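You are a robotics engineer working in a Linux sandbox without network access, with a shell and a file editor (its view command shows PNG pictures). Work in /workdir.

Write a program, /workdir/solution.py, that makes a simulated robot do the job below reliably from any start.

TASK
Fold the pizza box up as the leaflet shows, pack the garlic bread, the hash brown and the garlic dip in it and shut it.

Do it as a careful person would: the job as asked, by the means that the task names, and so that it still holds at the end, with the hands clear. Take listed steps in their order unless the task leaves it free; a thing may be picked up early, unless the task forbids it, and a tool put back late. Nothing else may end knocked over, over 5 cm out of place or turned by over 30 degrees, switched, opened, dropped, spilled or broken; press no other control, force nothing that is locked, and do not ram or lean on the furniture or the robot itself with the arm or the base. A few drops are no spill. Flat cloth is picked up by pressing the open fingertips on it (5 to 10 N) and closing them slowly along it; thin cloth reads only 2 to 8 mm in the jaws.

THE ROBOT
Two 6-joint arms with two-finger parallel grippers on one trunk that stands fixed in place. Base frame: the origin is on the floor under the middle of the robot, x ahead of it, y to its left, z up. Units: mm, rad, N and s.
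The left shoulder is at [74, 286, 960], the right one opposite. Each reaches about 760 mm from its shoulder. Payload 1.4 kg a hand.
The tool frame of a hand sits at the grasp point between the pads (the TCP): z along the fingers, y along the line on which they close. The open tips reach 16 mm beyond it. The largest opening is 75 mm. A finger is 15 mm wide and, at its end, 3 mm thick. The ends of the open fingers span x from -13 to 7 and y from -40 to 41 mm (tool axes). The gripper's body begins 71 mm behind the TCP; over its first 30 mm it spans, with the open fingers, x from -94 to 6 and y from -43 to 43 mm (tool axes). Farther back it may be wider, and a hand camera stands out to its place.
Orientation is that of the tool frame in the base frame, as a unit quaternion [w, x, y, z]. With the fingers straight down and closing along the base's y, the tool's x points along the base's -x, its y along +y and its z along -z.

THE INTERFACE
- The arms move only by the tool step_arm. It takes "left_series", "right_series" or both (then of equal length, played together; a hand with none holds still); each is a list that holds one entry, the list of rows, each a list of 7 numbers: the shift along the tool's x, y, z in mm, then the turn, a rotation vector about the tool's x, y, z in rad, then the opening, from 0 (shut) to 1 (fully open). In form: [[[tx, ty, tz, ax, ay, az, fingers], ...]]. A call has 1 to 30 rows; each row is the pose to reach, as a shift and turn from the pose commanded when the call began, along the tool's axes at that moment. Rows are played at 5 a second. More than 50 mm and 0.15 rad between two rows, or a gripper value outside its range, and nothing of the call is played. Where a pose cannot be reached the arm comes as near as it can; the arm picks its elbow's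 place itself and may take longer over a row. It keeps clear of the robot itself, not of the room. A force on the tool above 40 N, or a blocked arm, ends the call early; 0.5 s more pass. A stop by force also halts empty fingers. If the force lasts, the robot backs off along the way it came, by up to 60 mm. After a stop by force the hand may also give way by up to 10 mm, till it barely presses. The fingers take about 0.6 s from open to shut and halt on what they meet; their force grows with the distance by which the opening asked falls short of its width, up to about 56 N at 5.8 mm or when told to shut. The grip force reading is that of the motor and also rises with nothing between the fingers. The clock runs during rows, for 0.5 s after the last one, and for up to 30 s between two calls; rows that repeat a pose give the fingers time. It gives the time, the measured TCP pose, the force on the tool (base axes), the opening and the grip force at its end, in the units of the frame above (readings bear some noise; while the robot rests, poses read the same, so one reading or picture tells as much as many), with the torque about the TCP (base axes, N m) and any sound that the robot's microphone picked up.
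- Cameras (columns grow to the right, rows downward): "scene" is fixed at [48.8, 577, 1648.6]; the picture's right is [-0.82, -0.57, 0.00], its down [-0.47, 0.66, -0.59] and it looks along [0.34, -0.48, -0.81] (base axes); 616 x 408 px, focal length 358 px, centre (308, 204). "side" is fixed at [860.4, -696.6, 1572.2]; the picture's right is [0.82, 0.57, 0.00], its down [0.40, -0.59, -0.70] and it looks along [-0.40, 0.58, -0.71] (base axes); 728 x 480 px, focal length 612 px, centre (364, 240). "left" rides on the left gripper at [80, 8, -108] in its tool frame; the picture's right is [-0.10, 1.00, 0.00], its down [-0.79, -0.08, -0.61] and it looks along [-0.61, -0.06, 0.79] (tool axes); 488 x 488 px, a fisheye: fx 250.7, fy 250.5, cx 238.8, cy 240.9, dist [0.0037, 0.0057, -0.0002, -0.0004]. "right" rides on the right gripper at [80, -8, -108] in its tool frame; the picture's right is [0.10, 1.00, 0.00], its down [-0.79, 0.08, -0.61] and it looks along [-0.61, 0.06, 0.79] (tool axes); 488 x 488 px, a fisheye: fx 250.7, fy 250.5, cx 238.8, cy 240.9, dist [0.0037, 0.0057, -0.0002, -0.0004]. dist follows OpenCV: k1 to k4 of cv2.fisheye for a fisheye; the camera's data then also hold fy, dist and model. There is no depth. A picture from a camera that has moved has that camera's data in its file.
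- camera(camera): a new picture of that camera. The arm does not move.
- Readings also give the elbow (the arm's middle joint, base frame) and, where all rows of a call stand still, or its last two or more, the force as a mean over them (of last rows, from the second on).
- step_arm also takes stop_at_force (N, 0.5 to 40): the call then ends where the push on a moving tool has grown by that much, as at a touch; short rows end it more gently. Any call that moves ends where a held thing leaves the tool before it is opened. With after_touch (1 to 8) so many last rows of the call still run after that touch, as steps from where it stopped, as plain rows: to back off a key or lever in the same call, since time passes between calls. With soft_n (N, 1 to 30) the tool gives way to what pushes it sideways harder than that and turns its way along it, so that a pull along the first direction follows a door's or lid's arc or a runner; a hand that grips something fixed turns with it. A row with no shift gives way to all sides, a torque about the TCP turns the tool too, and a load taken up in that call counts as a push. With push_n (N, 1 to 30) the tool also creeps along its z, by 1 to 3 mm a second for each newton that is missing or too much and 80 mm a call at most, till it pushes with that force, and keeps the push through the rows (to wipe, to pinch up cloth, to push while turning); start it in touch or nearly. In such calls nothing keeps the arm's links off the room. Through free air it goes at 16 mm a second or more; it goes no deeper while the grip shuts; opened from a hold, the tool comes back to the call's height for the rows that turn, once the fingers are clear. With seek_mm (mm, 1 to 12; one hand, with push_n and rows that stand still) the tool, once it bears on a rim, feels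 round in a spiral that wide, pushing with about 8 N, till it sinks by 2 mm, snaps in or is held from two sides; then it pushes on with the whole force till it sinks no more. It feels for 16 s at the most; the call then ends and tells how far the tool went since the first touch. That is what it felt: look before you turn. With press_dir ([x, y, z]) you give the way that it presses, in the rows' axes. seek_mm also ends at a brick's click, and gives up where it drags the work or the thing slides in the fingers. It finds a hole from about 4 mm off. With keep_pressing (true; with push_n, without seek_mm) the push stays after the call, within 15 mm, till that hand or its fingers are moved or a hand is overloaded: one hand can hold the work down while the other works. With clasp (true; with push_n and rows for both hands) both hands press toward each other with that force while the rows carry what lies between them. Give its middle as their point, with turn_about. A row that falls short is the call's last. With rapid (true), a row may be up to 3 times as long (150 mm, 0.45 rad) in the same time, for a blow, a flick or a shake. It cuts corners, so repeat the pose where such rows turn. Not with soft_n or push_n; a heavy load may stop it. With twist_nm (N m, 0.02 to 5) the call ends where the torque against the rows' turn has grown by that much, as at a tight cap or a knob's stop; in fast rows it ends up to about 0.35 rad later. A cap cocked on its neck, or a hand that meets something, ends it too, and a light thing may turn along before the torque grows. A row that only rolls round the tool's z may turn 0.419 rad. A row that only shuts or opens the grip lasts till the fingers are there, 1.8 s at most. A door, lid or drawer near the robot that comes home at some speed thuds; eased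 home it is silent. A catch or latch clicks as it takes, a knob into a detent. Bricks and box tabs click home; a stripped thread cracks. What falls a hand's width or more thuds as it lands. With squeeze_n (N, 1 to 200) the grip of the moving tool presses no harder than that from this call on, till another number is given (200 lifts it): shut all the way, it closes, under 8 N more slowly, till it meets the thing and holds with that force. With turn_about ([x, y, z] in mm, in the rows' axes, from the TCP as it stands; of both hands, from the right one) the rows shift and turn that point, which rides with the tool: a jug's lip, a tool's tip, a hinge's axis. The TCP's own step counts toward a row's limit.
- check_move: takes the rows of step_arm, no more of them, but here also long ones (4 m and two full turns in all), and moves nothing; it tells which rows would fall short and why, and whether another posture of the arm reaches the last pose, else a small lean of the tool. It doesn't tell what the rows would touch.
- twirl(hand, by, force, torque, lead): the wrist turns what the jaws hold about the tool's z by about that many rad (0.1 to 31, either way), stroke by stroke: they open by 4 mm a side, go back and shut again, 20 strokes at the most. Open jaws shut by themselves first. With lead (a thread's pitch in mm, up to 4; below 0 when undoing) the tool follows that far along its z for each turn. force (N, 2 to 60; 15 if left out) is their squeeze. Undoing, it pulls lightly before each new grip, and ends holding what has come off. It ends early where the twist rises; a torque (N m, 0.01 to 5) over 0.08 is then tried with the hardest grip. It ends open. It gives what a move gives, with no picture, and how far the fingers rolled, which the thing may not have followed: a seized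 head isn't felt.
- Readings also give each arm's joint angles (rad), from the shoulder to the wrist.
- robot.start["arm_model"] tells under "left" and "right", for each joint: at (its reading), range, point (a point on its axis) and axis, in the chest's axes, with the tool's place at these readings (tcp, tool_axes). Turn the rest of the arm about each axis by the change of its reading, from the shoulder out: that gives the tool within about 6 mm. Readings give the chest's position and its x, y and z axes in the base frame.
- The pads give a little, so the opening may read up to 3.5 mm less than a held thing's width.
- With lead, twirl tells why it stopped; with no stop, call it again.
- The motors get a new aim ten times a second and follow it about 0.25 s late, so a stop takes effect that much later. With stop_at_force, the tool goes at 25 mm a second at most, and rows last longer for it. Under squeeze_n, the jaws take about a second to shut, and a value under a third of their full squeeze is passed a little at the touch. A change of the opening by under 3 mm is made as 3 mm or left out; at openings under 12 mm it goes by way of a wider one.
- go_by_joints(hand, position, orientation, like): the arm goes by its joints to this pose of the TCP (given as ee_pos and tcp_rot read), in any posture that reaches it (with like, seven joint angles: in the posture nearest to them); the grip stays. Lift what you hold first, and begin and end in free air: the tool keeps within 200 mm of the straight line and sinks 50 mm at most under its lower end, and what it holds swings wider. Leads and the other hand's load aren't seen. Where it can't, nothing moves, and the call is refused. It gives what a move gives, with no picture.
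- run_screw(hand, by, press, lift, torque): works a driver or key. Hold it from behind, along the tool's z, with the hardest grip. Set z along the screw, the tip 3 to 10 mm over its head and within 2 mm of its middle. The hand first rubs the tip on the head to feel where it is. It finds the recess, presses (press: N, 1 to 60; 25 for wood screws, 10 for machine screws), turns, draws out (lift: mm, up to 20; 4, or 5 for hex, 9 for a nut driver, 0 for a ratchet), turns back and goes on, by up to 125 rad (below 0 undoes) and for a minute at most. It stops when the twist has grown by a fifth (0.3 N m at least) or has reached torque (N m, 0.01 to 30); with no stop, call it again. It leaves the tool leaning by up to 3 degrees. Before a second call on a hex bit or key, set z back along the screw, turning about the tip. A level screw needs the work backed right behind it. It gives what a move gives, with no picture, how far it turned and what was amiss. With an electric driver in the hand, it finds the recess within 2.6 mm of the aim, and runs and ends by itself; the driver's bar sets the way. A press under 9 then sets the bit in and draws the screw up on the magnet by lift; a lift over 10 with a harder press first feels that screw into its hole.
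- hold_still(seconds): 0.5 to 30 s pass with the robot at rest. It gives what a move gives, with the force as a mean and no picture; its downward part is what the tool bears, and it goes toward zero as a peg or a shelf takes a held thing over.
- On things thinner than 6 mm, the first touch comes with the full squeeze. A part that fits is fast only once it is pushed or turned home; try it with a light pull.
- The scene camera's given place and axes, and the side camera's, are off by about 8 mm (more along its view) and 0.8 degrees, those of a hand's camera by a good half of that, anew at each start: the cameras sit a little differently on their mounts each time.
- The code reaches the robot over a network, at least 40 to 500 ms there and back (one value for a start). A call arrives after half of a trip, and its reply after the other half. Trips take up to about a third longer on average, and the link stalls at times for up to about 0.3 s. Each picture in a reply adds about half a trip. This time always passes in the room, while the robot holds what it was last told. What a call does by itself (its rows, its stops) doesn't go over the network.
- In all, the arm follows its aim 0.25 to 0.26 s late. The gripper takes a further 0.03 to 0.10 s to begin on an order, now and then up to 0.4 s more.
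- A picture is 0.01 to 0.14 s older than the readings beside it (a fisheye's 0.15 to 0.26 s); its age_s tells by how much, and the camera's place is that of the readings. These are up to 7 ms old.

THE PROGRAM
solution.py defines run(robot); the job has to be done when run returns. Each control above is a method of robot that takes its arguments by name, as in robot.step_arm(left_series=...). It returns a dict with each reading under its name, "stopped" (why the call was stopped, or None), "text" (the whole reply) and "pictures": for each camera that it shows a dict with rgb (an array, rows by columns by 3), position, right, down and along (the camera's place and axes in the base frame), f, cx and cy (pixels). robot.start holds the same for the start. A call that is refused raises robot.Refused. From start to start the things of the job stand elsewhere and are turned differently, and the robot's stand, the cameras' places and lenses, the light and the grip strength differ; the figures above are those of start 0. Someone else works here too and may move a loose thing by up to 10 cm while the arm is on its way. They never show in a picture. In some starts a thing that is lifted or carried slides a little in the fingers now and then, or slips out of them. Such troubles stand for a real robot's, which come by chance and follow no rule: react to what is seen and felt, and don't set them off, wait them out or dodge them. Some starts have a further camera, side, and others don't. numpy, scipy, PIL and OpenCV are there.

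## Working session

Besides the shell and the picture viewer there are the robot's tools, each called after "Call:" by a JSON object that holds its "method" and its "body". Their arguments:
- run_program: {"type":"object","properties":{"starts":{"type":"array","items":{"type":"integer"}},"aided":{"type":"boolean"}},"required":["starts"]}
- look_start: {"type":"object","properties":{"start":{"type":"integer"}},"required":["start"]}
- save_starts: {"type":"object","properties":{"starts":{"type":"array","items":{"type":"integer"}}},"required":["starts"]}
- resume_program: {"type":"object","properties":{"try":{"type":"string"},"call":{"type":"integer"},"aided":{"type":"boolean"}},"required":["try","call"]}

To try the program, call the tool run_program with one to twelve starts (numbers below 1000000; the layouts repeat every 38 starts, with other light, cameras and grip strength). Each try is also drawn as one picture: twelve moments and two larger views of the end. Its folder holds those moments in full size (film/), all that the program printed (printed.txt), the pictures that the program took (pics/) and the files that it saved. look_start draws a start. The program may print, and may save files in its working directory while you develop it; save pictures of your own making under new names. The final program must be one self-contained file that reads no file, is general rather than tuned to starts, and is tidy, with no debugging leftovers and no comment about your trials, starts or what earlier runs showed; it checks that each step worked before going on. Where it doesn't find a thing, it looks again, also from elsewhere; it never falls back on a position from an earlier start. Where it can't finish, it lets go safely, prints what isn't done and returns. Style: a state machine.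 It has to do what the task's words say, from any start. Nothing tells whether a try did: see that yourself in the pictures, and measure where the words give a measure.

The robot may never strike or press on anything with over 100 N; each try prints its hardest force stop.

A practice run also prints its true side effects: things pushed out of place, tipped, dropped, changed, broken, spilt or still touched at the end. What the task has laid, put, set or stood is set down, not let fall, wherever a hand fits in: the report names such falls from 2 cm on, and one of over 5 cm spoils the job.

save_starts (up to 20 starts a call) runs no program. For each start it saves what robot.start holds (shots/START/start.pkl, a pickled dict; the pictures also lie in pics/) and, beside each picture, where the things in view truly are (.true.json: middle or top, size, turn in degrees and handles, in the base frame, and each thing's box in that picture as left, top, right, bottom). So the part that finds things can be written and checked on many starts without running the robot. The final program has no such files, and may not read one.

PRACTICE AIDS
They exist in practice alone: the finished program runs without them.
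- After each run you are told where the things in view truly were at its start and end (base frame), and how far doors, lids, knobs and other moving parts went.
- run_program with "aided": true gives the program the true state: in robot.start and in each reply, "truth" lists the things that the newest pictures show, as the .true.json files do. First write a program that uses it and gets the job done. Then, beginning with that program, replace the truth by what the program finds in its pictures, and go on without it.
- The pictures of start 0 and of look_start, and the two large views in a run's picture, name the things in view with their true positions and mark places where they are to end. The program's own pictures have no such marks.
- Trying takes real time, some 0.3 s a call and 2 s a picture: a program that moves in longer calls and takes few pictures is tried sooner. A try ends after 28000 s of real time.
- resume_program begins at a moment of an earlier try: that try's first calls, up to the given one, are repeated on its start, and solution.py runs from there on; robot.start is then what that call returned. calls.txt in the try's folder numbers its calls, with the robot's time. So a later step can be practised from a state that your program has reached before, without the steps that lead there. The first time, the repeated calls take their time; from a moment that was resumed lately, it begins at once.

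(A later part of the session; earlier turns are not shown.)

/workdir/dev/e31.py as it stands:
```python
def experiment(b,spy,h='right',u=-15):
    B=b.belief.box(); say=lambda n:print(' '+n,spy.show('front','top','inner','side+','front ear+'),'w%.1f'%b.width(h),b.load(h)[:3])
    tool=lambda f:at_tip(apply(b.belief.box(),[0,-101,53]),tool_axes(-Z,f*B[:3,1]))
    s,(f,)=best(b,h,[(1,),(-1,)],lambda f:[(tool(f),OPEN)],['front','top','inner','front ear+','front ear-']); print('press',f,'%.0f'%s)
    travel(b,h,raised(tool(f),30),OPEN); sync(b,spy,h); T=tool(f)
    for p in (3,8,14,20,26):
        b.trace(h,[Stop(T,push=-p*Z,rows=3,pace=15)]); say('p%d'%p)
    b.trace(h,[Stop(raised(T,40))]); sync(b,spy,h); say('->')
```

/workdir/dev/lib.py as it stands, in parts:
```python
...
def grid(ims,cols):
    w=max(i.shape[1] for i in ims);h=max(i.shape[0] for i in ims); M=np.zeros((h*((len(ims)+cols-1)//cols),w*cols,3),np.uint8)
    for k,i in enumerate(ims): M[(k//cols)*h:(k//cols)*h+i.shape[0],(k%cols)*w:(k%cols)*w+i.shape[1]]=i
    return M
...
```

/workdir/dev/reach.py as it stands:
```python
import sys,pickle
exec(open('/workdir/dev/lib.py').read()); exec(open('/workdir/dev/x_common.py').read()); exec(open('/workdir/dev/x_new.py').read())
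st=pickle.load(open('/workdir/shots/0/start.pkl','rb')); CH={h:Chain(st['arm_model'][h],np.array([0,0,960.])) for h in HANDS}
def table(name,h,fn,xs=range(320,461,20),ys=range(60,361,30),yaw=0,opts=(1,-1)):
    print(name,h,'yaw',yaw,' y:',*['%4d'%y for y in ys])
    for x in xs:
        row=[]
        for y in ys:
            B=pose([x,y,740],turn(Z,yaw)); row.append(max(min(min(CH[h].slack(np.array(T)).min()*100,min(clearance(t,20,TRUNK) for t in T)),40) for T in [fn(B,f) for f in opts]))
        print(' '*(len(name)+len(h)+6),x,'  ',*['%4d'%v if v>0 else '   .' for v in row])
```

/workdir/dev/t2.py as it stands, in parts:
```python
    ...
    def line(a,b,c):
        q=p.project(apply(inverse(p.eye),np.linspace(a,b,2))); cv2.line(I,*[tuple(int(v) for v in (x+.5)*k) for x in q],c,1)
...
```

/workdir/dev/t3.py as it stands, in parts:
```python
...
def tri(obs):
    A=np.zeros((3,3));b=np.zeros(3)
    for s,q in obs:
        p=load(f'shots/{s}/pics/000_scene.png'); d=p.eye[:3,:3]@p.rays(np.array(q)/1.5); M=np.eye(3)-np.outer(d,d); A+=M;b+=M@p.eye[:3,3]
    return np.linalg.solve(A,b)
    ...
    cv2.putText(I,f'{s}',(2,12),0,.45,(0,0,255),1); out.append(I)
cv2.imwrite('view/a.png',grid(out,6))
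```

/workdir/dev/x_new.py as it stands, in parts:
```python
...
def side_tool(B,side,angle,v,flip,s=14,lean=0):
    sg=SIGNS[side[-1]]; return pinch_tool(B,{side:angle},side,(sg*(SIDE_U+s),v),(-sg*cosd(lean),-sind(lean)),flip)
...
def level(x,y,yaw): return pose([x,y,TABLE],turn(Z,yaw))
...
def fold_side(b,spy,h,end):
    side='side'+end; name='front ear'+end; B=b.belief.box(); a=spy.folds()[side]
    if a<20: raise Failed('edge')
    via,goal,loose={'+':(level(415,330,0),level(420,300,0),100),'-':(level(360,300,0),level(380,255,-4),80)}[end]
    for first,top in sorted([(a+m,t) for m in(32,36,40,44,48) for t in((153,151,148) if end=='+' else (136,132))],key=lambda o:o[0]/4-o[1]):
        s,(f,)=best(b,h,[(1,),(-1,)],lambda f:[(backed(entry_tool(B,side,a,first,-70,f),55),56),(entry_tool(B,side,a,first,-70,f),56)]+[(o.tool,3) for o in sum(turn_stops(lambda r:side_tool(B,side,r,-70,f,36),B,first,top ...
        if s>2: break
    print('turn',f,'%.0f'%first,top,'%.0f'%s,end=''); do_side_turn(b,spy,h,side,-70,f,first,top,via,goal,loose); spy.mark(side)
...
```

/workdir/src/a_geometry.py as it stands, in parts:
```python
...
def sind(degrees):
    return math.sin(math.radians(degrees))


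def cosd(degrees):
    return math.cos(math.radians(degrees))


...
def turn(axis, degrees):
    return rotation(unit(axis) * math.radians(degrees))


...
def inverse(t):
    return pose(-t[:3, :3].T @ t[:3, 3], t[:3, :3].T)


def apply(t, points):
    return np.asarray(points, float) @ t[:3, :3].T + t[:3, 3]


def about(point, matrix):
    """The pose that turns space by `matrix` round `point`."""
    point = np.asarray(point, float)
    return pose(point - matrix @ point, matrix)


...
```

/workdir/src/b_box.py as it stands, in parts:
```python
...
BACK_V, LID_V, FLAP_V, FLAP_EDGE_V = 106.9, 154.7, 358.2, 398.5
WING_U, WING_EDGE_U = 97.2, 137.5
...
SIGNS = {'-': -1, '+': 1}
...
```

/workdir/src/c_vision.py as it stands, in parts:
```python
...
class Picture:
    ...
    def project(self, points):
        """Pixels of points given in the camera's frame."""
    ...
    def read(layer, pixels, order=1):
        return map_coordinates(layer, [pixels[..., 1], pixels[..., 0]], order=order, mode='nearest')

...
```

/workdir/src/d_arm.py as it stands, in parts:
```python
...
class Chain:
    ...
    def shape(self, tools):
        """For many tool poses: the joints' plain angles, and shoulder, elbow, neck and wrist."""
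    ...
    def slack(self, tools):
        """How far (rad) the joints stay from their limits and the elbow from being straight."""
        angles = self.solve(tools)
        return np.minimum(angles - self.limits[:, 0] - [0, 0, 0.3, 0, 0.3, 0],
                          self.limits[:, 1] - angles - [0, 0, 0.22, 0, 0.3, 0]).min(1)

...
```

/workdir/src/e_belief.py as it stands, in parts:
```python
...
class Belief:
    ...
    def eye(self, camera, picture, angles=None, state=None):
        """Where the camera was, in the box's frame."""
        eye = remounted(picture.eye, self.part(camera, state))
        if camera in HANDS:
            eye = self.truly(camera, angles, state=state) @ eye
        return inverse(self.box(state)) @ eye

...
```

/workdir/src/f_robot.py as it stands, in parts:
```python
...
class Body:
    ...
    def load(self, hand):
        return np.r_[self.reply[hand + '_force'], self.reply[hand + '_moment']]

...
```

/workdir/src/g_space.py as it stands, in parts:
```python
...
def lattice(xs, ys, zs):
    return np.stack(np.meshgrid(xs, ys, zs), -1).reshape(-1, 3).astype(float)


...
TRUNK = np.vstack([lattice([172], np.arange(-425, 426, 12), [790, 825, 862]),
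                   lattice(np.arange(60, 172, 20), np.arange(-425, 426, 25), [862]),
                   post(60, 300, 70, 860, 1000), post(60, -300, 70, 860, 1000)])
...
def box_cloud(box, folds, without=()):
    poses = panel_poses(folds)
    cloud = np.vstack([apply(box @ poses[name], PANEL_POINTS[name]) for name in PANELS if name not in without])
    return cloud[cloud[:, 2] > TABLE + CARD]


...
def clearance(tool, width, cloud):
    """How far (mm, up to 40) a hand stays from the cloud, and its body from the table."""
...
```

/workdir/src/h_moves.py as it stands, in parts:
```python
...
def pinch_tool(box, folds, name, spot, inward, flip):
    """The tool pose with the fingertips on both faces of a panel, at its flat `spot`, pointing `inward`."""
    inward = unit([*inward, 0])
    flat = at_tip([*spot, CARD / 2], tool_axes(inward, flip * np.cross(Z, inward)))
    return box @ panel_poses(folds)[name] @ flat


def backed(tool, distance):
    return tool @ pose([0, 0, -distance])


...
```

```bash
cd /workdir; cat > dev/lidreach.py <<'E'
exec(open('/workdir/dev/reach.py').read())
import itertools
TRAY={'side+':90,'side-':90,'front':90,'top':90,'inner':90,'front ear+':90,'front ear-':90,'back ear+':85,'back ear-':85}
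LEAF=lattice([575,600],np.arange(-100,520,15),np.arange(760,1006,20)); OBS=np.vstack([TRUNK,LEAF]); TC=box_cloud(level(0,0,0),TRAY); I=np.eye(4)
LV=((90,260),(90,310),(65,320),(45,335),(20,335)); BE=(10,30,54,70,90)
def wing_tool(B,name,back,a,lam,v,flip,r=27):
    sg=SIGNS[name[-1]]; return pinch_tool(B,{'back':back,name:a},name,(sg*(WING_U+r),v),(-sg*sind(lam),-cosd(lam)),flip)
def flap_tool(B,back,a,lam,u,flip,r=27): return pinch_tool(B,{'back':back,'flap':a},'flap',(u,FLAP_V+r),(cosd(lam),-sind(lam)),flip)
def show(h,keys,R,y,ws=range(-90,46,15),xs=(320,370,420,470)):
    R=np.array(R)
    for w in ws:
        row=[]
        for x in xs:
            T=level(x,y,w)@R; s=CH[h].slack(T.reshape(-1,4,4)).reshape(len(R),-1).min(1)*100; bst=(0,None)
            for i in np.argsort(-s)[:12]:
                if s[i]<=max(3,bst[0]): break
                c=min(s[i],min(clearance(t,5,OBS) for t in T[i]))
                if c>bst[0]: bst=(c,keys[i])
            row.append('%2.0f %-20s'%(bst[0],str(bst[1]).replace(' ','')[1:-1]) if bst[1] else ' '*23)
        if any(r.strip() for r in row): print('%4d'%w,*row)
def scan(name,h,a0,a1,y=190,**k):
    keys=[];R=[]
    for (lam,v),f,b0,b1 in itertools.product(LV,(1,-1),BE,BE):
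        if lam<80 and f*SIGNS[name[-1]]==1 and a1>120: continue
        keys.append((lam,v,f,b0,b1)); R.append([backed(wing_tool(I,name,b0,a0,lam,v,f),35)]+[wing_tool(I,name,b0+(b1-b0)*k,a0+(a1-a0)*k,lam,v,f) for k in np.linspace(0,1,7)])
    print(name,h,a0,a1,'y',y); show(h,keys,R,y,**k)
def scanf(h,a0,a1,y=190,wings=0,**k):
    keys=[];R=[]
    for (lam,u),f in itertools.product(((90,0),(90,-50),(90,50),(65,-30),(115,30),(65,40),(115,-40),(45,-60),(135,60),(20,-70),(160,70)),(1,-1)):
        c=clearance(flap_tool(level(0,0,0),54,a1,lam,u,f),3,box_cloud(level(0,0,0),{**TRAY,'back':54,'flap':a1,'wing+':wings,'wing-':wings},['flap']+list(TRAY)+['floor']))
        if c<1: continue
        for b0,b1 in itertools.product(BE,BE):
            T=[backed(flap_tool(I,b0,a0,lam,u,f),35)]+[flap_tool(I,b0+(b1-b0)*k,a0+(a1-a0)*k,lam,u,f) for k in np.linspace(0,1,7)]
            if min(clearance(level(0,0,0)@t,3,TC) for t in T[-2:])>5: keys.append((lam,u,f,b0,b1)); R.append(T)
    print('flap',h,a0,a1,'y',y,'wings',wings,len(R)); show(h,keys,R,y,**k)
E
cat > /tmp/s5.py <<'E'
exec(open('/workdir/dev/lidreach.py').read())
scanf('left',25,150,wings=90); scanf('left',25,105,wings=90); scanf('right',25,150,130); scanf('left',85,150,wings=90)
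scan('wing+','right',25,105,130); scan('wing+','right',25,152,130); scan('wing+','left',85,152,130); scan('wing-','left',25,152,130)
E
time python3 /tmp/s5.py
```

```text
flap left 25 150 y 190 wings 90 80
 -60  1 65,-30,-1,70,10                                                                             
 -45 19 65,-30,-1,90,10       3 90,-50,-1,90,30                                                     
 -30  6 65,-30,-1,90,10      25 65,-30,-1,90,10       9 65,-30,-1,90,10                             
 -15                         15 65,-30,-1,70,10      31 65,-30,-1,90,10      16 65,-30,-1,90,10     
   0                         12 65,-30,-1,70,10      31 65,-30,-1,70,10      31 65,-30,-1,70,10     
  15                                                  9 65,-30,-1,30,10       8 65,-30,-1,10,10     
  30                          5 90,0,-1,30,10         9 90,0,-1,30,10        15 90,-50,-1,30,10     
  45                                                 12 90,0,-1,30,10        10 90,-50,-1,54,10     
flap left 25 105 y 190 wings 90 350
 -90 22 90,-50,1,90,54       32 65,40,1,90,70         2 65,40,-1,90,70                              
 -75 32 90,-50,-1,90,54      33 90,-50,-1,90,70       9 45,-60,-1,90,70                             
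 -60 32 65,40,-1,90,54       38 65,40,-1,90,70       24 65,-30,-1,90,70       2 45,-60,-1,90,70     
 -45 40 45,-60,-1,90,30      40 65,40,-1,90,70       30 45,-60,-1,70,54       5 65,-30,-1,90,70     
 -30 40 45,-60,-1,70,10      40 45,-60,-1,70,10      40 45,-60,-1,90,30      37 65,-30,-1,90,70     
 -15 40 65,40,-1,90,30       40 65,-30,-1,90,30      40 45,-60,-1,70,10      40 45,-60,-1,70,10     
   0 39 65,40,-1,70,30       40 65,40,-1,70,10       40 65,-30,-1,70,30      38 65,-30,-1,70,30     
  15 27 65,40,-1,70,30       40 65,40,-1,54,30       40 65,40,-1,54,10       40 65,-30,-1,54,30     
  30  8 65,40,-1,70,54       32 65,40,-1,54,30       39 65,40,-1,30,30       40 65,40,-1,54,10      
  45                         15 90,50,-1,30,10       24 65,40,-1,54,30       37 65,40,-1,54,30      
flap right 25 150 y 130 wings 0 170
  15                                                                         21 45,-60,-1,90,54     
  30                                                                          4 45,-60,-1,90,54     
flap left 85 150 y 190 wings 90 80
 -60  1 65,-30,-1,70,10                                                                             
 -45 22 90,-50,-1,54,10                                                                             
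 -30 35 90,-50,-1,30,10      25 65,-30,-1,70,10       9 65,-30,-1,70,10                             
 -15 19 90,-50,-1,10,10      18 90,-50,-1,10,10      31 65,-30,-1,10,10      16 65,-30,-1,70,10     
   0  5 90,0,-1,10,10        12 65,-30,-1,10,10      31 65,-30,-1,10,10      31 65,-30,-1,10,10     
  15                                                  9 65,-30,-1,30,10       8 65,-30,-1,10,10     
  30                                                 17 90,0,-1,30,10        23 90,-50,-1,10,10     
  45                                                 12 90,0,-1,30,10        16 90,-50,-1,30,10     
wing+ right 25 105 y 130
 -90 40 45,335,1,90,90       40 45,335,1,90,90       25 65,320,1,90,90        2 90,260,1,90,90      
 -75 40 45,335,1,90,90       40 45,335,1,90,90        1 90,260,1,90,90                              
 -60 26 45,335,1,90,90        5 65,320,1,90,90                                                      
wing+ right 25 152 y 130
wing+ left 85 152 y 130
 -90 38 90,260,1,54,70       29 90,310,1,70,90       24 90,310,1,90,90        8 90,310,1,90,90      
 -75 36 90,260,1,54,70       23 90,310,1,70,90                                                      
 -60 20 90,260,1,54,54        9 90,310,1,70,90                                                      
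 -45 21 90,310,1,54,54                                                                              
 -30 26 90,260,1,54,10                                                                              
 -15 26 90,260,1,30,10                                                                              
   0  9 90,310,1,10,10       24 90,310,1,10,10                                                      
  15 25 45,335,-1,30,90      20 45,335,-1,30,90      17 90,310,1,10,70       20 90,310,1,10,54      
  30 31 45,335,-1,30,70      33 45,335,-1,30,70      31 45,335,-1,30,90      32 45,335,-1,10,90     
  45 17 20,335,-1,54,70      37 45,335,-1,30,70      40 45,335,-1,30,70      40 45,335,-1,10,70     
wing- left 25 152 y 130
  15                          4 20,335,1,70,54        4 20,335,1,70,54                              
  30                          6 20,335,1,70,70       21 20,335,1,70,54       22 20,335,1,70,30      
  45                          8 20,335,1,70,70       18 20,335,1,70,70       24 20,335,1,54,70      
real	0m11.575s
user	0m11.634s
sys	0m0.104s
```

```bash
cd /workdir; cat > /tmp/s5.py <<'E'
exec(open('/workdir/dev/lidreach.py').read())
LV=((90,260),(90,310),(65,320),(45,335),(20,335),(0,332),(-15,332))
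k=dict(ws=range(0,121,15),xs=(370,420,470,520))
for y in(130,220):
    scan('wing+','left',25,105,y,**k); scan('wing+','left',25,152,y,**k); 
scan('wing-','left',25,152,130,**k); scan('wing-','right',25,152,130,**k)
L=pickle.load(open('/workdir/dev/layouts.pkl','rb')); print(type(L),L[0] if isinstance(L,list) else list(L.items())[0])
E
time python3 /tmp/s5.py | cut -c1-900
```

```text
wing+ left 25 105 y 130
  15 16 -15,332,-1,90,70     10 -15,332,-1,54,70                                                    
  30 36 -15,332,-1,54,70     37 -15,332,-1,54,70     33 -15,332,-1,54,70     20 -15,332,-1,54,54    
  45 40 -15,332,-1,70,70     40 -15,332,-1,70,70     40 -15,332,-1,70,70     40 -15,332,-1,54,70    
  60 31 0,332,-1,70,70       40 -15,332,-1,70,70     40 -15,332,-1,70,70     40 -15,332,-1,70,70    
  75 26 0,332,-1,70,70       40 -15,332,-1,70,90     40 -15,332,-1,70,70     40 -15,332,-1,70,70    
  90 11 0,332,-1,70,70       25 0,332,-1,70,70       40 0,332,-1,70,70       40 -15,332,-1,70,70    
 105 10 20,335,1,70,10       23 20,335,-1,70,54      35 20,335,-1,70,54      40 20,335,-1,70,54     
 120 22 45,335,1,10,10       21 20,335,1,70,54       25 20,335,1,70,54       34 45,335,1,70,30      
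wing+ left 25 152 y 130
  30 20 0,332,-1,54,90       14 0,332,-1,54,90        4 0,332,-1,54,90                              
  45 20 0,332,-1,70,90       20 0,332,-1,54,70       21 0,332,-1,70,70       21 0,332,-1,54,70      
  60 31 0,332,-1,70,70       40 -15,332,-1,70,70     40 0,332,-1,54,70       40 0,332,-1,54,70      
  75 26 0,332,-1,70,70       37 0,332,-1,70,70       40 -15,332,-1,70,70     40 -15,332,-1,70,70    
  90 11 0,332,-1,70,90       24 0,332,-1,70,70       40 0,332,-1,70,70       40 -15,332,-1,70,70    
 105  5 20,335,-1,70,54      15 20,335,-1,70,54      24 0,332,-1,70,54       34 0,332,-1,70,54      
 120                          5 0,332,-1,90,54        7 0,332,-1,90,54        5 0,332,-1,90,54      
wing+ left 25 105 y 220
  15  8 -15,332,-1,70,90                                                                            
  30 19 -15,332,-1,90,90     15 -15,332,-1,90,70     10 -15,332,-1,54,70                            
  45 30 -15,332,-1,90,70     37 -15,332,-1,54,70     39 -15,332,-1,54,70     37 -15,332,-1,54,70    
  60 36 -15,332,-1,70,70     40 -15,332,-1,70,70     40 -15,332,-1,70,70     40 -15,332,-1,70,70    
  75 26 -15,332,-1,90,90     33 0,332,-1,70,70       40 -15,332,-1,70,70     40 -15,332,-1,70,70    
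  90 17 -15,332,-1,90,90     36 -15,332,-1,70,90     40 -15,332,-1,70,90     40 -15,332,-1,70,70    
 105                         20 0,332,-1,70,70       33 0,332,-1,70,70       40 0,332,-1,70,70      
 120 17 45,335,1,10,10       17 20,335,1,70,54       29 20,335,-1,70,54      37 45,335,-1,70,30     
wing+ left 25 152 y 220
  45 16 0,332,-1,70,90       18 0,332,-1,54,90       11 0,332,-1,54,90                              
  60 21 0,332,-1,70,90       20 0,332,-1,54,70       26 0,332,-1,70,70       30 0,332,-1,54,70      
  75 24 0,332,-1,70,70       33 0,332,-1,70,70       40 -15,332,-1,70,70     40 0,332,-1,54,70      
  90 17 -15,332,-1,90,90     24 0,332,-1,70,70       40 0,332,-1,70,70       40 -15,332,-1,70,70    
 105  4 -15,332,-1,90,70     20 0,332,-1,70,90       33 0,332,-1,70,70       40 0,332,-1,70,70      
 120                         11 20,335,-1,70,54      15 20,335,-1,70,54      19 20,335,-1,70,54     
wing- left 25 152 y 130
  15  4 20,335,1,70,54        6 0,332,1,90,54         7 0,332,1,90,54         5 0,332,1,90,70       
  30 12 0,332,1,70,90        21 20,335,1,70,54       24 0,332,1,70,54        22 20,335,1,70,30      
  45 24 0,332,1,70,70        34 -15,332,1,70,90      40 0,332,1,70,70        40 0,332,1,70,70       
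  60 31 0,332,1,70,70        38 0,332,1,70,70        40 -15,332,1,70,70      40 -15,332,1,70,70     
  75 27 0,332,1,70,70        40 0,332,1,54,70        40 0,332,1,54,70        40 0,332,1,54,70       
  90 20 0,332,1,54,90        16 0,332,1,70,90        21 0,332,1,70,70        32 0,332,1,54,70       
 105                          7 0,332,1,54,90         4 0,332,1,54,90                               
wing- right 25 152 y 130
  90                                                                         10 20,335,1,54,30      
 105 20 0,332,1,70,54        35 0,332,1,70,54        40 0,332,1,70,54        40 0,332,1,54,54       
 120 40 0,332,1,70,54        40 -15,332,1,70,70      40 -15,332,1,70,70      40 0,332,1,54,54       
<class 'dict'> (0, {'pizza box': {'name': 'pizza box', 'centre': [433.0, 95.0, 741.0], 'size': [203.0, 213.0, 3.0], 'yaw': 11.0, 'tilt': 0, 'foot_top_z': [740.0, 743.0], 'box': [207, 156, 357, 285]}, 'garlic bread': {'name': 'garlic bread', 'centre': [609.0, -292.0, 760.0], 'size': [104.0, 49.0, 21.0], 'yaw': -103.0, 'tilt': 0, 'foot_top_z': [750.0, 771.0], 'box': [96, 299, 109, 313]}, 'pizza box inside': {'name': 'pizza box inside', 'top': [432.0, 97.0, 743.0], 'size': [176.0, 176.0], 'yaw': 11.0}, 'hash brown': {'name': 'hash brown', 'centre': [526.0, -255.0, 759.0], 'size': [76.0, 48.0, 18.0], 'yaw': -113.0, 'tilt': 0, 'foot_top_z': [750.0, 768.0], 'box': [97, 273, 127, 295]}, 'garlic dip': {'name': 'garlic dip', 'centre': [441.0, -250.0, 764.0], 'size': [53.0, 53.0, 28.0], 'yaw': -95.0, 'tilt': 0, 'foot_top_z': [750.0, 778.0], 'box': [82, 244, 111, 274]}, 'pizza box left side': {'nam
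real	0m10.877s
user	0m8.674s
sys	0m0.169s
```

View /workdir/runs/056_start35/film.png

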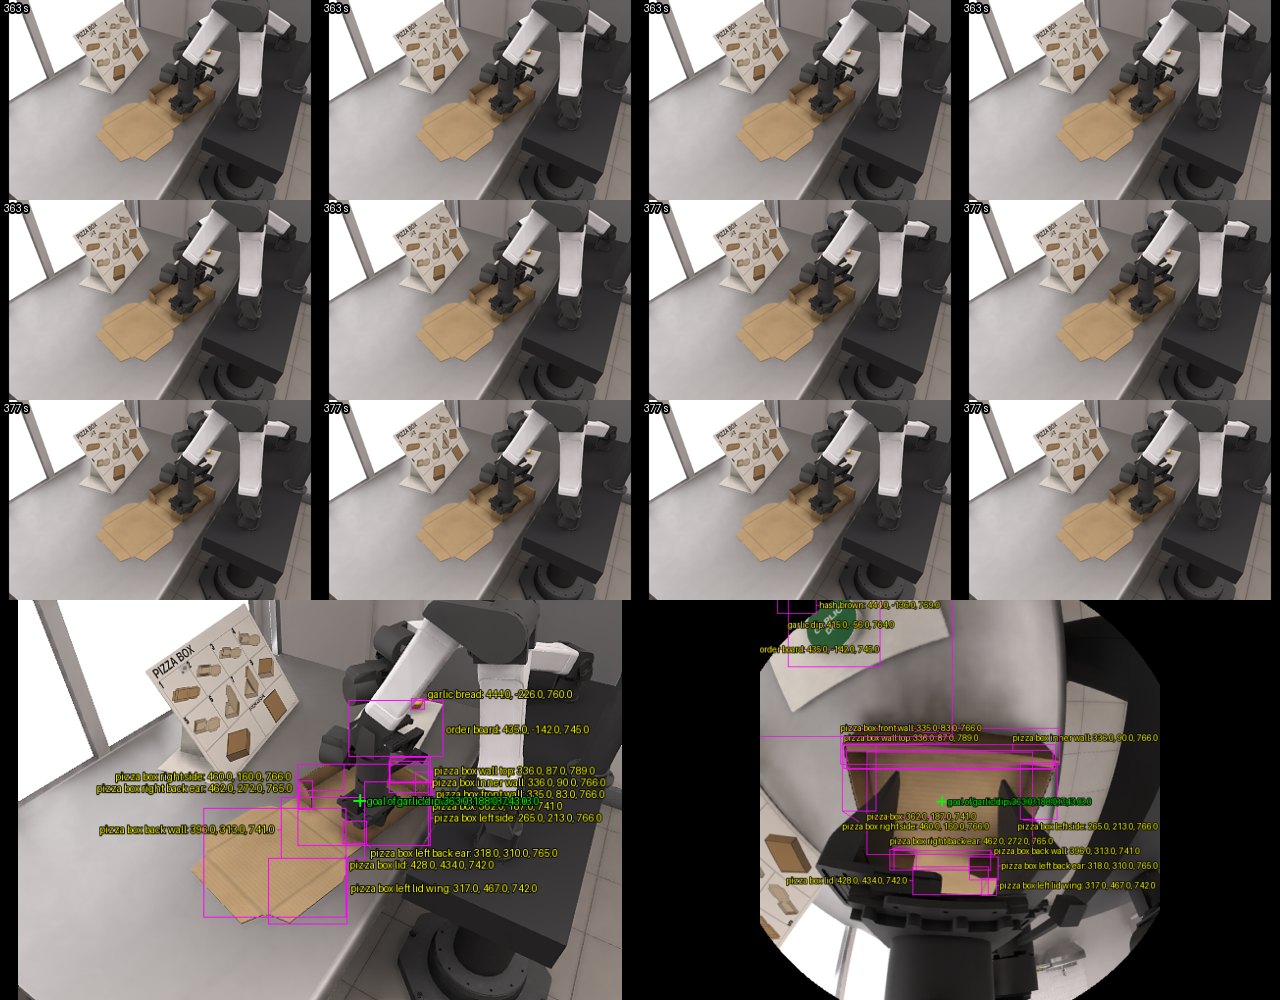

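```bash
cd /workdir; cat > /tmp/s6.py <<'E'
exec(open('/workdir/dev/lidreach.py').read())
def links(h,T,C):
    J=CH[h].shape(np.array([T]))[1][0]; d=1e9
    for a,b in zip(J,J[1:]):
        t=((C-a)@(b-a)/((b-a)@(b-a))).clip(0,1); d=min(d,np.linalg.norm(C-a-t[:,None]*(b-a),axis=1).min())
    return d-42
def lidroom(B,beta):
    C=box_cloud(B,{**TRAY,'back':beta}); col=(np.linalg.norm(C[:,:2]-[60,300],axis=1)-60)[C[:,2]>850].min(); sh=np.maximum(C[:,0]-170,C[:,2]-862).min()
    return min(col,sh,575-C[:,0].max())
def scan2(name,a1,y,ws,xs,h='left'):
    keys=[];R=[]
    for (lam,v),f,a0,b1 in itertools.product(((35,335),(20,333),(10,330),(0,330),(-12,330)),(1,-1),(0,15,30),(35,54,70,88)):
        if f*SIGNS[name[-1]]==1: continue
        keys.append((lam,a0,b1)); R.append([backed(wing_tool(I,name,54,a0,lam,v,f),35)]+[wing_tool(I,name,54+(b1-54)*min(1,1.5*k),a0+(a1-a0)*k,lam,v,f) for k in np.linspace(0,1,7)])
    R=np.array(R); print(name,a1,'y',y,xs)
    for w in ws:
        row=[]
        for x in xs:
            B=level(x,y,w); T=B@R; s=CH[h].slack(T.reshape(-1,4,4)).reshape(len(R),-1).min(1)*100; bst=(0,None); C=box_cloud(B,{**TRAY,'back':54})
            for i in np.argsort(-s)[:12]:
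                if s[i]<=max(3,bst[0]): break
                c=min(s[i],min(clearance(t,5,OBS) for t in T[i]),links(h,T[i][0],C),links(h,T[i][-1],box_cloud(B,{**TRAY,'back':keys[i][2]})))
                if c>bst[0]: bst=(c,keys[i])
            row.append('r%3.0f '%lidroom(B,50)+('%2.0f %-12s'%(bst[0],str(bst[1]).replace(' ','')[1:-1]) if bst[1] else ' '*15))
        print('%4d'%w,*row)
for y in(120,170):
  for n in('wing+','wing-'): scan2(n,155,y,range(20,71,10),(360,390,420,450))
L=pickle.load(open('/workdir/dev/layouts.pkl','rb')); print(sorted({k for v in L.values() for k in v if 'pizza' not in k}))
E
time python3 /tmp/s6.py
```

```text
wing+ 155 y 120 (360, 390, 420, 450)
  20 r -8                 r 15                 r 22                 r -8                
  30 r-23 18 0,15,88      r -1 15 0,30,88      r 13  9 0,30,88      r-17                
  40 r-31 15 -12,0,88     r-12 18 0,30,88      r  7 17 10,30,70     r-22 16 10,30,70    
  50 r-34 22 10,30,70     r-15 35 0,15,70      r  3 34 0,15,70      r-23 33 10,0,70     
  60 r-34                 r-15 18 10,0,70      r  1 35 10,30,70     r-19 40 0,0,70      
  70 r-29 12 10,30,70     r-12 11 10,30,70     r  5 21 20,30,70     r-10 34 10,0,70     
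wing- 155 y 120 (360, 390, 420, 450)
  20 r -8                 r 15                 r 22                 r -8                
  30 r-23                 r -1                 r 13                 r-17  9 20,30,35    
  40 r-31                 r-12  5 35,30,54     r  7                 r-22 16 20,30,54    
  50 r-34 13 10,30,70     r-15 14 10,30,70     r  3 14 20,30,70     r-23 22 20,15,70    
  60 r-34                 r-15 15 10,0,70      r  1 22 20,30,70     r-19 33 10,0,70     
  70 r-29 25 0,0,70       r-12 28 0,30,70      r  5 35 10,0,70      r-10 40 0,0,70      
wing+ 155 y 170 (360, 390, 420, 450)
  20 r -8                 r 15                 r 22                 r -8                
  30 r-23                 r -1                 r 13                 r-17                
  40 r-31  6 -12,0,88     r-12 19 0,30,88      r  7 14 0,30,88      r-22  8 0,30,88     
  50 r-38                 r-15 19 0,0,88       r  3 20 10,30,70     r-23 21 10,30,70    
  60 r-34  7 10,0,70      r-15 23 10,30,70     r  1 40 0,30,70      r-19 40 0,15,70     
  70 r-29  5 10,30,70     r-12  3 0,30,70      r  5 16 10,0,70      r-10 35 10,0,70     
wing- 155 y 170 (360, 390, 420, 450)
  20 r -8                 r 15                 r 22                 r -8                
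  30 r-23                 r -1                 r 13                 r-17                
  40 r-31                 r-12                 r  7                 r-22                
  50 r-38                 r-15                 r  3  8 35,30,54     r-23  8 10,30,70    
  60 r-34  6 0,0,88       r-15  5 10,30,70     r  1  6 10,30,70     r-19 18 20,30,70    
  70 r-29  7 0,0,88       r-12  8 0,0,70       r  5 10 10,0,70      r-10 26 20,30,70    
['garlic bread', 'garlic dip', 'hash brown', 'order board']
real	0m4.223s
user	0m4.154s
sys	0m0.128s
```

```bash
cd /workdir; cat > /tmp/s7.py <<'E'
exec(open('/workdir/dev/lidreach.py').read())
def scan3(name,a0,a1,y,ws,xs,h='left',B0=(20,),B1=(8,20,35,55)):
    keys=[];R=[]
    for (lam,v),f,b0,b1 in itertools.product(((120,215),(105,225),(90,225),(90,310),(75,230),(75,315),(60,230),(60,320),(45,330)),(1,-1),B0,B1):
        if lam<80 and f*SIGNS[name[-1]]==1 and a1>120: continue
        if lam>95 and f*SIGNS[name[-1]]==-1 and a1>120: continue
        T=[backed(wing_tool(I,name,b0,a0,lam,v,f),35)]+[wing_tool(I,name,b0+(b1-b0)*k,a0+(a1-a0)*k,lam,v,f) for k in np.linspace(0,1,7)]
        if clearance(level(0,0,0)@T[-1],3,TC)>5: keys.append((lam,v,f,b1)); R.append(T)
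    print(name,h,a0,a1,'y',y,xs); show(h,keys,R,y,ws,xs)
xs=(300,340,380,420)
for y in(160,230):
  scan3('wing+',55,155,y,range(-40,41,10),xs); scan3('wing+',55,110,y,range(-40,41,10),xs); scan3('wing-',50,155,y,range(-40,41,10),xs)
E
time python3 /tmp/s7.py
```

```text
wing+ left 55 155 y 160 (300, 340, 380, 420)
  40                          3 45,330,-1,55          3 60,230,-1,55                                
wing+ left 55 110 y 160 (300, 340, 380, 420)
  20  5 60,230,1,8                                                                                  
  30 18 60,230,1,55          11 60,230,1,8                                                          
  40 26 60,230,-1,55         20 60,230,-1,35         18 60,230,1,35          12 60,230,1,35         
wing- left 50 155 y 160 (300, 340, 380, 420)
wing+ left 55 155 y 230 (300, 340, 380, 420)
wing+ left 55 110 y 230 (300, 340, 380, 420)
  30  3 60,230,1,8                                                                                  
  40 15 60,230,1,55           9 60,230,1,8                                                          
wing- left 50 155 y 230 (300, 340, 380, 420)
real	0m2.827s
user	0m2.840s
sys	0m0.112s
```

```bash
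cd /workdir; python3 - <<'E'
import pickle,os
L=pickle.load(open('dev/layouts.pkl','rb'))
for k,v in sorted(L.items(),key=lambda kv:kv[1]['pizza box']['centre'][0]):
    b=v['pizza box']; o=v.get('order board',{}); print(k,[int(x) for x in b['centre'][:2]],int(b['yaw']),'board',[int(x) for x in o.get('centre',[0,0])[:2]],o.get('yaw'),'side' if os.path.exists(f'shots/{k}/pics/000_side.png') else '',end=' | ')
E
head -40 dev/survey3.py
```

```text
23 [319, 46] 13 board [372, -363] 178.0 side | 8 [325, 158] 28 board [369, -298] -25.0 side | 24 [325, 222] 1 board [373, -184] -8.0 side | 1 [341, 84] -18 board [363, -344] -134.0 side | 29 [346, 89] 28 board [0, 0] None side | 17 [364, 249] -5 board [362, -156] 180.0 side | 7 [366, 184] 24 board [431, -182] -101.0 side | 22 [367, 164] 0 board [0, 0] None side | 2 [373, 127] -5 board [372, -296] -15.0 side | 30 [380, 109] -30 board [422, -295] -60.0 side | 32 [401, 233] 22 board [0, 0] None side | 35 [405, 235] -11 board [435, -142] -174.0 side | 34 [409, 217] 8 board [0, 0] None side | 15 [411, 174] -16 board [405, -250] 34.0 side | 16 [412, 130] -1 board [396, -290] -25.0 side | 10 [418, 232] 12 board [431, -224] 65.0 side | 20 [421, 121] -10 board [0, 0] None side | 12 [423, 11] 11 board [0, 0] None side | 19 [425, 228] -4 board [0, 0] None side | 21 [426, 124] 30 board [0, 0] None side | 25 [431, 259] 29 board [0, 0] None side | 0 [433, 95] 11 board [0, 0] None side | 9 [438, 237] 33 board [0, 0] None side | 31 [441, 148] -34 board [524, -301] 171.0 side | 33 [445, 169] 10 board [526, -165] 90.0 side | 5 [447, 73] -9 board [547, -293] 13.0 side | 37 [453, 68] 20 board [589, -337] -142.0 side | 6 [458, 164] 18 board [0, 0] None side | 11 [467, 182] -1 board [496, -232] -150.0 side | 4 [470, 69] -12 board [443, -311] -170.0 side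 | 14 [472, 236] -19 board [0, 0] None side | 28 [475, 183] -19 board [0, 0] None side | 36 [475, 244] 7 board [544, -143] -41.0 side | 26 [482, 139] -24 board [506, -268] -176.0 side | 13 [487, 83] -1 board [491, -303] 89.0 side | 18 [489, 211] 11 board [506, -176] 92.0 side | 3 [490, 150] 30 board [0, 0] None side | 27 [491, 102] 24 board [0, 0] None side | exec(open('/workdir/dev/lib.py').read())
L={}
for s in range(38):
    t={}
    for f in glob.glob(f'shots/{s}/pics/*.true.json'):
        for x in json.load(open(f))['things']: t[x['name']]=x
    L[s]=t
    b=t['pizza box']; B=pose([*b['centre'][:2],740],turn(Z,b['yaw']))
    d=lambda p,y:int(np.linalg.norm(apply(B,[*p,0])[:2]-[60,y]))
    C=[(-101,-103),(101,-103),(-101,103),(101,103),(0,358),(0,-207)]
    bo=t.get('order board',dict(centre=[],yaw=0)); fo=[np.array(t[n]['centre'][:2],int).tolist() for n in ('garlic bread','hash brown','garlic dip') if n in t]
    print(s,b['centre'][:2],b['yaw'],'L',[d(p,300) for p in C],'R',[d(p,-300) for p in C],'board',bo['centre'][:2],bo['yaw'],fo,'side' if glob.glob(f'shots/{s}/pics/*side.png') else '')
pickle.dump(L,open('dev/layouts.pkl','wb'))
```

```bash
cd /workdir; cat > /tmp/v.py <<'E'
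exec(open('/workdir/dev/lib.py').read())
ims=[]
for s in map(int,sys.argv[1:]):
    p=load(f'shots/{s}/pics/000_scene.png'); sc=.3
    u,v=np.meshgrid(900-np.arange(int(1450*sc))/sc,1000-np.arange(int(950*sc))/sc)
    q=p.project(apply(inverse(p.eye),np.stack([v,u,0*u+740],-1))).astype(np.float32)
    I=cv2.remap(p.rgb[...,::-1].astype(np.uint8).copy(),q[...,0],q[...,1],cv2.INTER_CUBIC)
    for x in(200,300,400,500,600,700): cv2.line(I,(0,int((1000-x)*sc)),(999,int((1000-x)*sc)),(0,0,255) if x==600 else (255,200,0),1)
    for y in(0,300,600): cv2.line(I,(int((900-y)*sc),0),(int((900-y)*sc),999),(255,200,0),1)
    cv2.putText(I,str(s),(3,15),0,.5,(0,255,0),2); ims.append(I)
cv2.imwrite('view/a.png',grid(ims,3))
E
python3 /tmp/v.py 23 8 24 1 17 7 35 10 25 36 18 27
```

```text
(no output)
```

View /workdir/view/a.png

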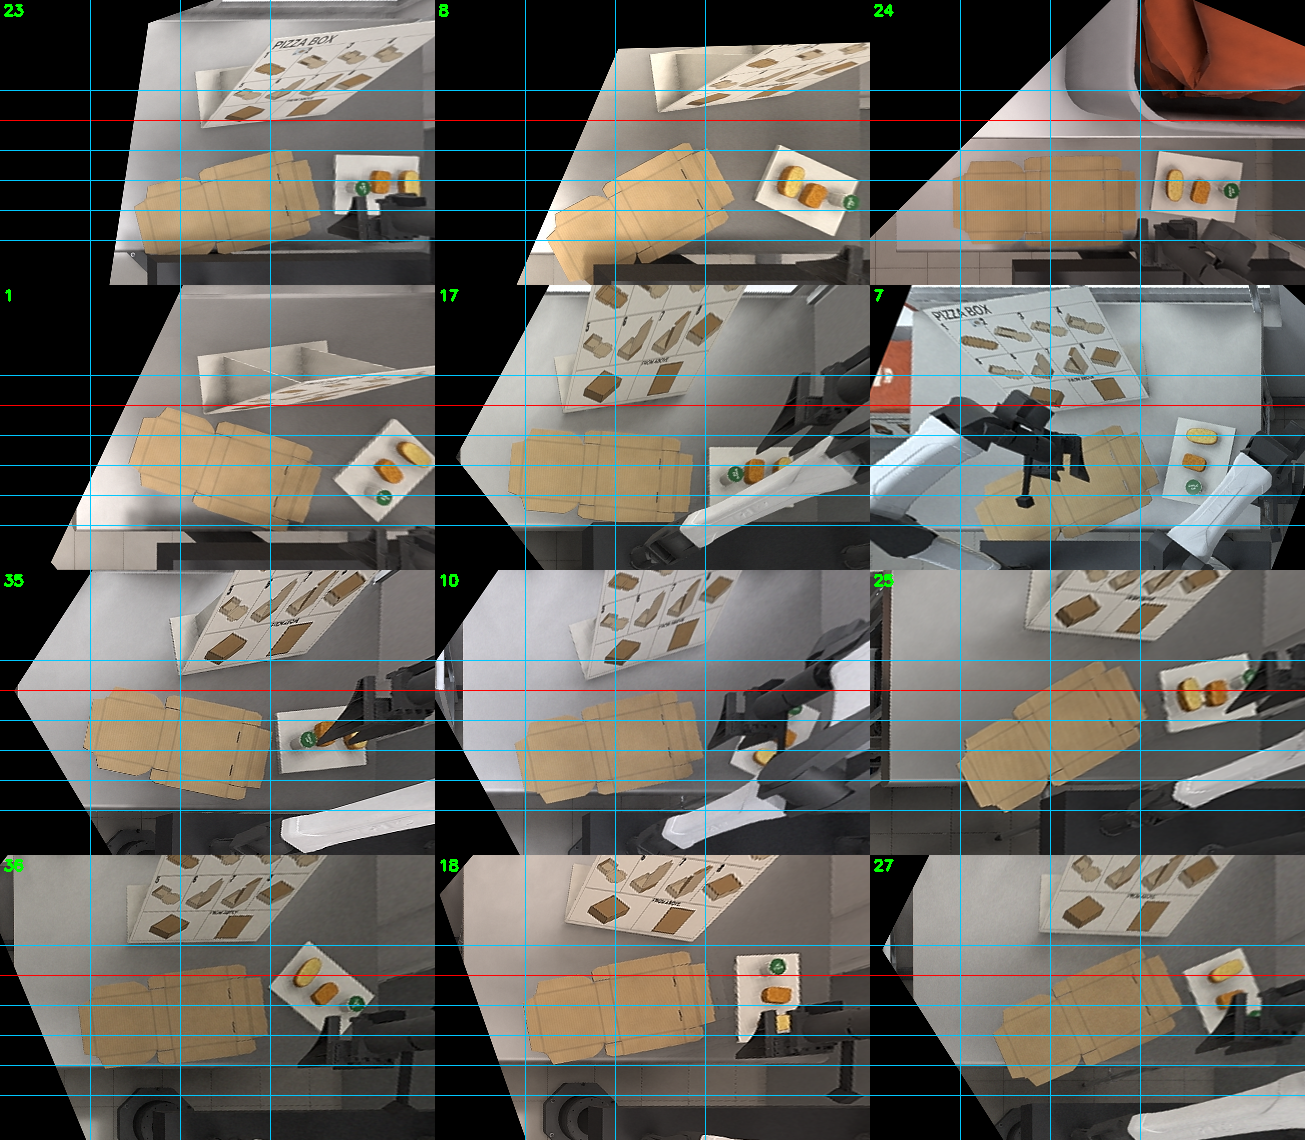

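```bash
cd /workdir; cat > /tmp/s8.py <<'E'
exec(open('/workdir/dev/lidreach.py').read())
OBS=TRUNK
def scan2(name,a1,y,ws,xs,h='right'):
    keys=[];R=[]
    for (lam,v),f,a0,b1 in itertools.product(((90,310),(60,325),(35,335),(20,333),(10,330),(0,330)),(1,-1),(0,15,30),(35,54,70,88)):
        if f*SIGNS[name[-1]]==1 and lam<80: continue
        keys.append((lam,a0,b1)); R.append([backed(wing_tool(I,name,52,a0,lam,v,f),35)]+[wing_tool(I,name,52+(b1-52)*min(1,1.5*k),a0+(a1-a0)*k,lam,v,f) for k in np.linspace(0,1,7)])
    print(name,a1,'y',y,xs); show(h,keys,R,y,ws,xs)
for y in(170,250):
  for n in('wing+','wing-'): scan2(n,157,y,range(-120,-231,-15),(330,370,410,450))
BE=(35,54,70,88)
scanf('right',25,125,200,90,ws=range(-120,-231,-15),xs=(330,370,410,450)); scanf('right',25,152,200,90,ws=range(-120,-231,-15),xs=(330,370,410,450))
E
time python3 /tmp/s8.py
```

```text
wing+ 157 y 170 (330, 370, 410, 450)
-165  7 20,30,35                                                                                    
-180 37 20,30,54             40 10,30,54             38 20,30,35             25 20,30,35            
-195 40 20,30,54             40 20,30,54             40 10,30,54             40 10,30,54            
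-210 40 0,30,70              40 10,30,54             40 10,30,54             40 10,30,54            
-225 40 10,0,54              40 10,0,54              40 10,15,54             40 10,15,54            
wing- 157 y 170 (330, 370, 410, 450)
-180  5 0,0,70                                                                                      
-195 40 10,0,54              34 0,0,70               27 10,0,54              11 0,0,54              
-210 40 0,30,70              40 10,0,54              40 10,15,54             40 10,15,54            
-225 40 20,30,54             40 20,30,54             40 10,30,54             40 10,30,54            
wing+ 157 y 250 (330, 370, 410, 450)
-165 18 20,30,35              5 10,30,35                                                            
-180 40 10,30,54             40 10,30,54             40 10,30,54             37 20,30,35            
-195 40 10,30,54             40 10,30,54             40 10,30,54             40 0,30,54             
-210 40 10,30,54             40 10,30,54             40 0,30,54              40 0,30,54             
-225 20 0,30,54              16 0,30,54              14 0,30,54              20 0,30,54             
wing- 157 y 250 (330, 370, 410, 450)
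-180  7 0,0,54                                                                                      
-195 40 10,0,54              40 10,0,54              40 10,0,35              29 0,0,54              
-210 40 10,30,54             40 10,30,54             40 0,0,54               40 0,0,54              
-225 40 10,30,54             40 10,30,54             40 10,30,54             40 0,30,54             
flap right 25 125 y 200 wings 90 152
flap right 25 152 y 200 wings 90 32
real	0m3.929s
user	0m4.034s
sys	0m0.088s
```

```bash
cd /workdir
cat > /tmp/s9.py <<'E'
exec(open('/workdir/dev/lidreach.py').read())
OBS=TRUNK; keys=[];R=[]
for v,lean,f in itertools.product((0,30,60),(25,35,45,55),(1,-1)):
    T0=side_tool(I,'side-',90,v,f,12,-lean); P=[about([0,BACK_V,1.5],turn(X,-a)) for a in np.linspace(0,95,7)]
    T=[backed(T0,60)]+[p@T0 for p in P]
    c0=clearance(level(0,0,0)@T0,3,box_cloud(level(0,0,0),TRAY,['side-','floor'])); c1=clearance(level(0,0,0)@T[-1],3,lattice([999],[999],[0]))
    print(v,lean,f,'%.0f %.0f'%(c0,c1),T0[:3,2],T0[:3,0])
    if min(c0,c1)>3: keys.append((v,lean,f)); R.append(T)
show('left',keys,R,187,range(-25,16,10),(340,370,400,430,460))
E
time python3 /tmp/s9.py
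```

```text
0 25 1 -7 40 [ 0.   0.4 -0.9] [-0.   0.9  0.4]
0 25 -1 30 40 [ 0.   0.4 -0.9] [ 0.  -0.9 -0.4]
0 35 1 -13 40 [ 0.   0.6 -0.8] [-0.   0.8  0.6]
0 35 -1 17 40 [ 0.   0.6 -0.8] [ 0.  -0.8 -0.6]
0 45 1 -15 40 [ 0.   0.7 -0.7] [-0.   0.7  0.7]
0 45 -1 7 40 [ 0.   0.7 -0.7] [ 0.  -0.7 -0.7]
0 55 1 -23 40 [ 0.   0.8 -0.6] [-0.   0.6  0.8]
0 55 -1 -6 40 [ 0.   0.8 -0.6] [ 0.  -0.6 -0.8]
30 25 1 5 21 [ 0.   0.4 -0.9] [-0.   0.9  0.4]
30 25 -1 18 11 [ 0.   0.4 -0.9] [ 0.  -0.9 -0.4]
30 35 1 -8 40 [ 0.   0.6 -0.8] [-0.   0.8  0.6]
30 35 -1 0 30 [ 0.   0.6 -0.8] [ 0.  -0.8 -0.6]
30 45 1 -10 40 [ 0.   0.7 -0.7] [-0.   0.7  0.7]
30 45 -1 -14 40 [ 0.   0.7 -0.7] [ 0.  -0.7 -0.7]
30 55 1 -24 40 [ 0.   0.8 -0.6] [-0.   0.6  0.8]
30 55 -1 -16 40 [ 0.   0.8 -0.6] [ 0.  -0.6 -0.8]
60 25 1 18 -9 [ 0.   0.4 -0.9] [-0.   0.9  0.4]
60 25 -1 24 -19 [ 0.   0.4 -0.9] [ 0.  -0.9 -0.4]
60 35 1 14 15 [ 0.   0.6 -0.8] [-0.   0.8  0.6]
60 35 -1 14 0 [ 0.   0.6 -0.8] [ 0.  -0.8 -0.6]
60 45 1 -2 40 [ 0.   0.7 -0.7] [-0.   0.7  0.7]
60 45 -1 -5 21 [ 0.   0.7 -0.7] [ 0.  -0.7 -0.7]
60 55 1 -23 40 [ 0.   0.8 -0.6] [-0.   0.6  0.8]
60 55 -1 -7 40 [ 0.   0.8 -0.6] [ 0.  -0.6 -0.8]
  15                                                                          5 60,35,1              15 60,35,1             
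real	0m0.932s
user	0m0.966s
sys	0m0.108s
```

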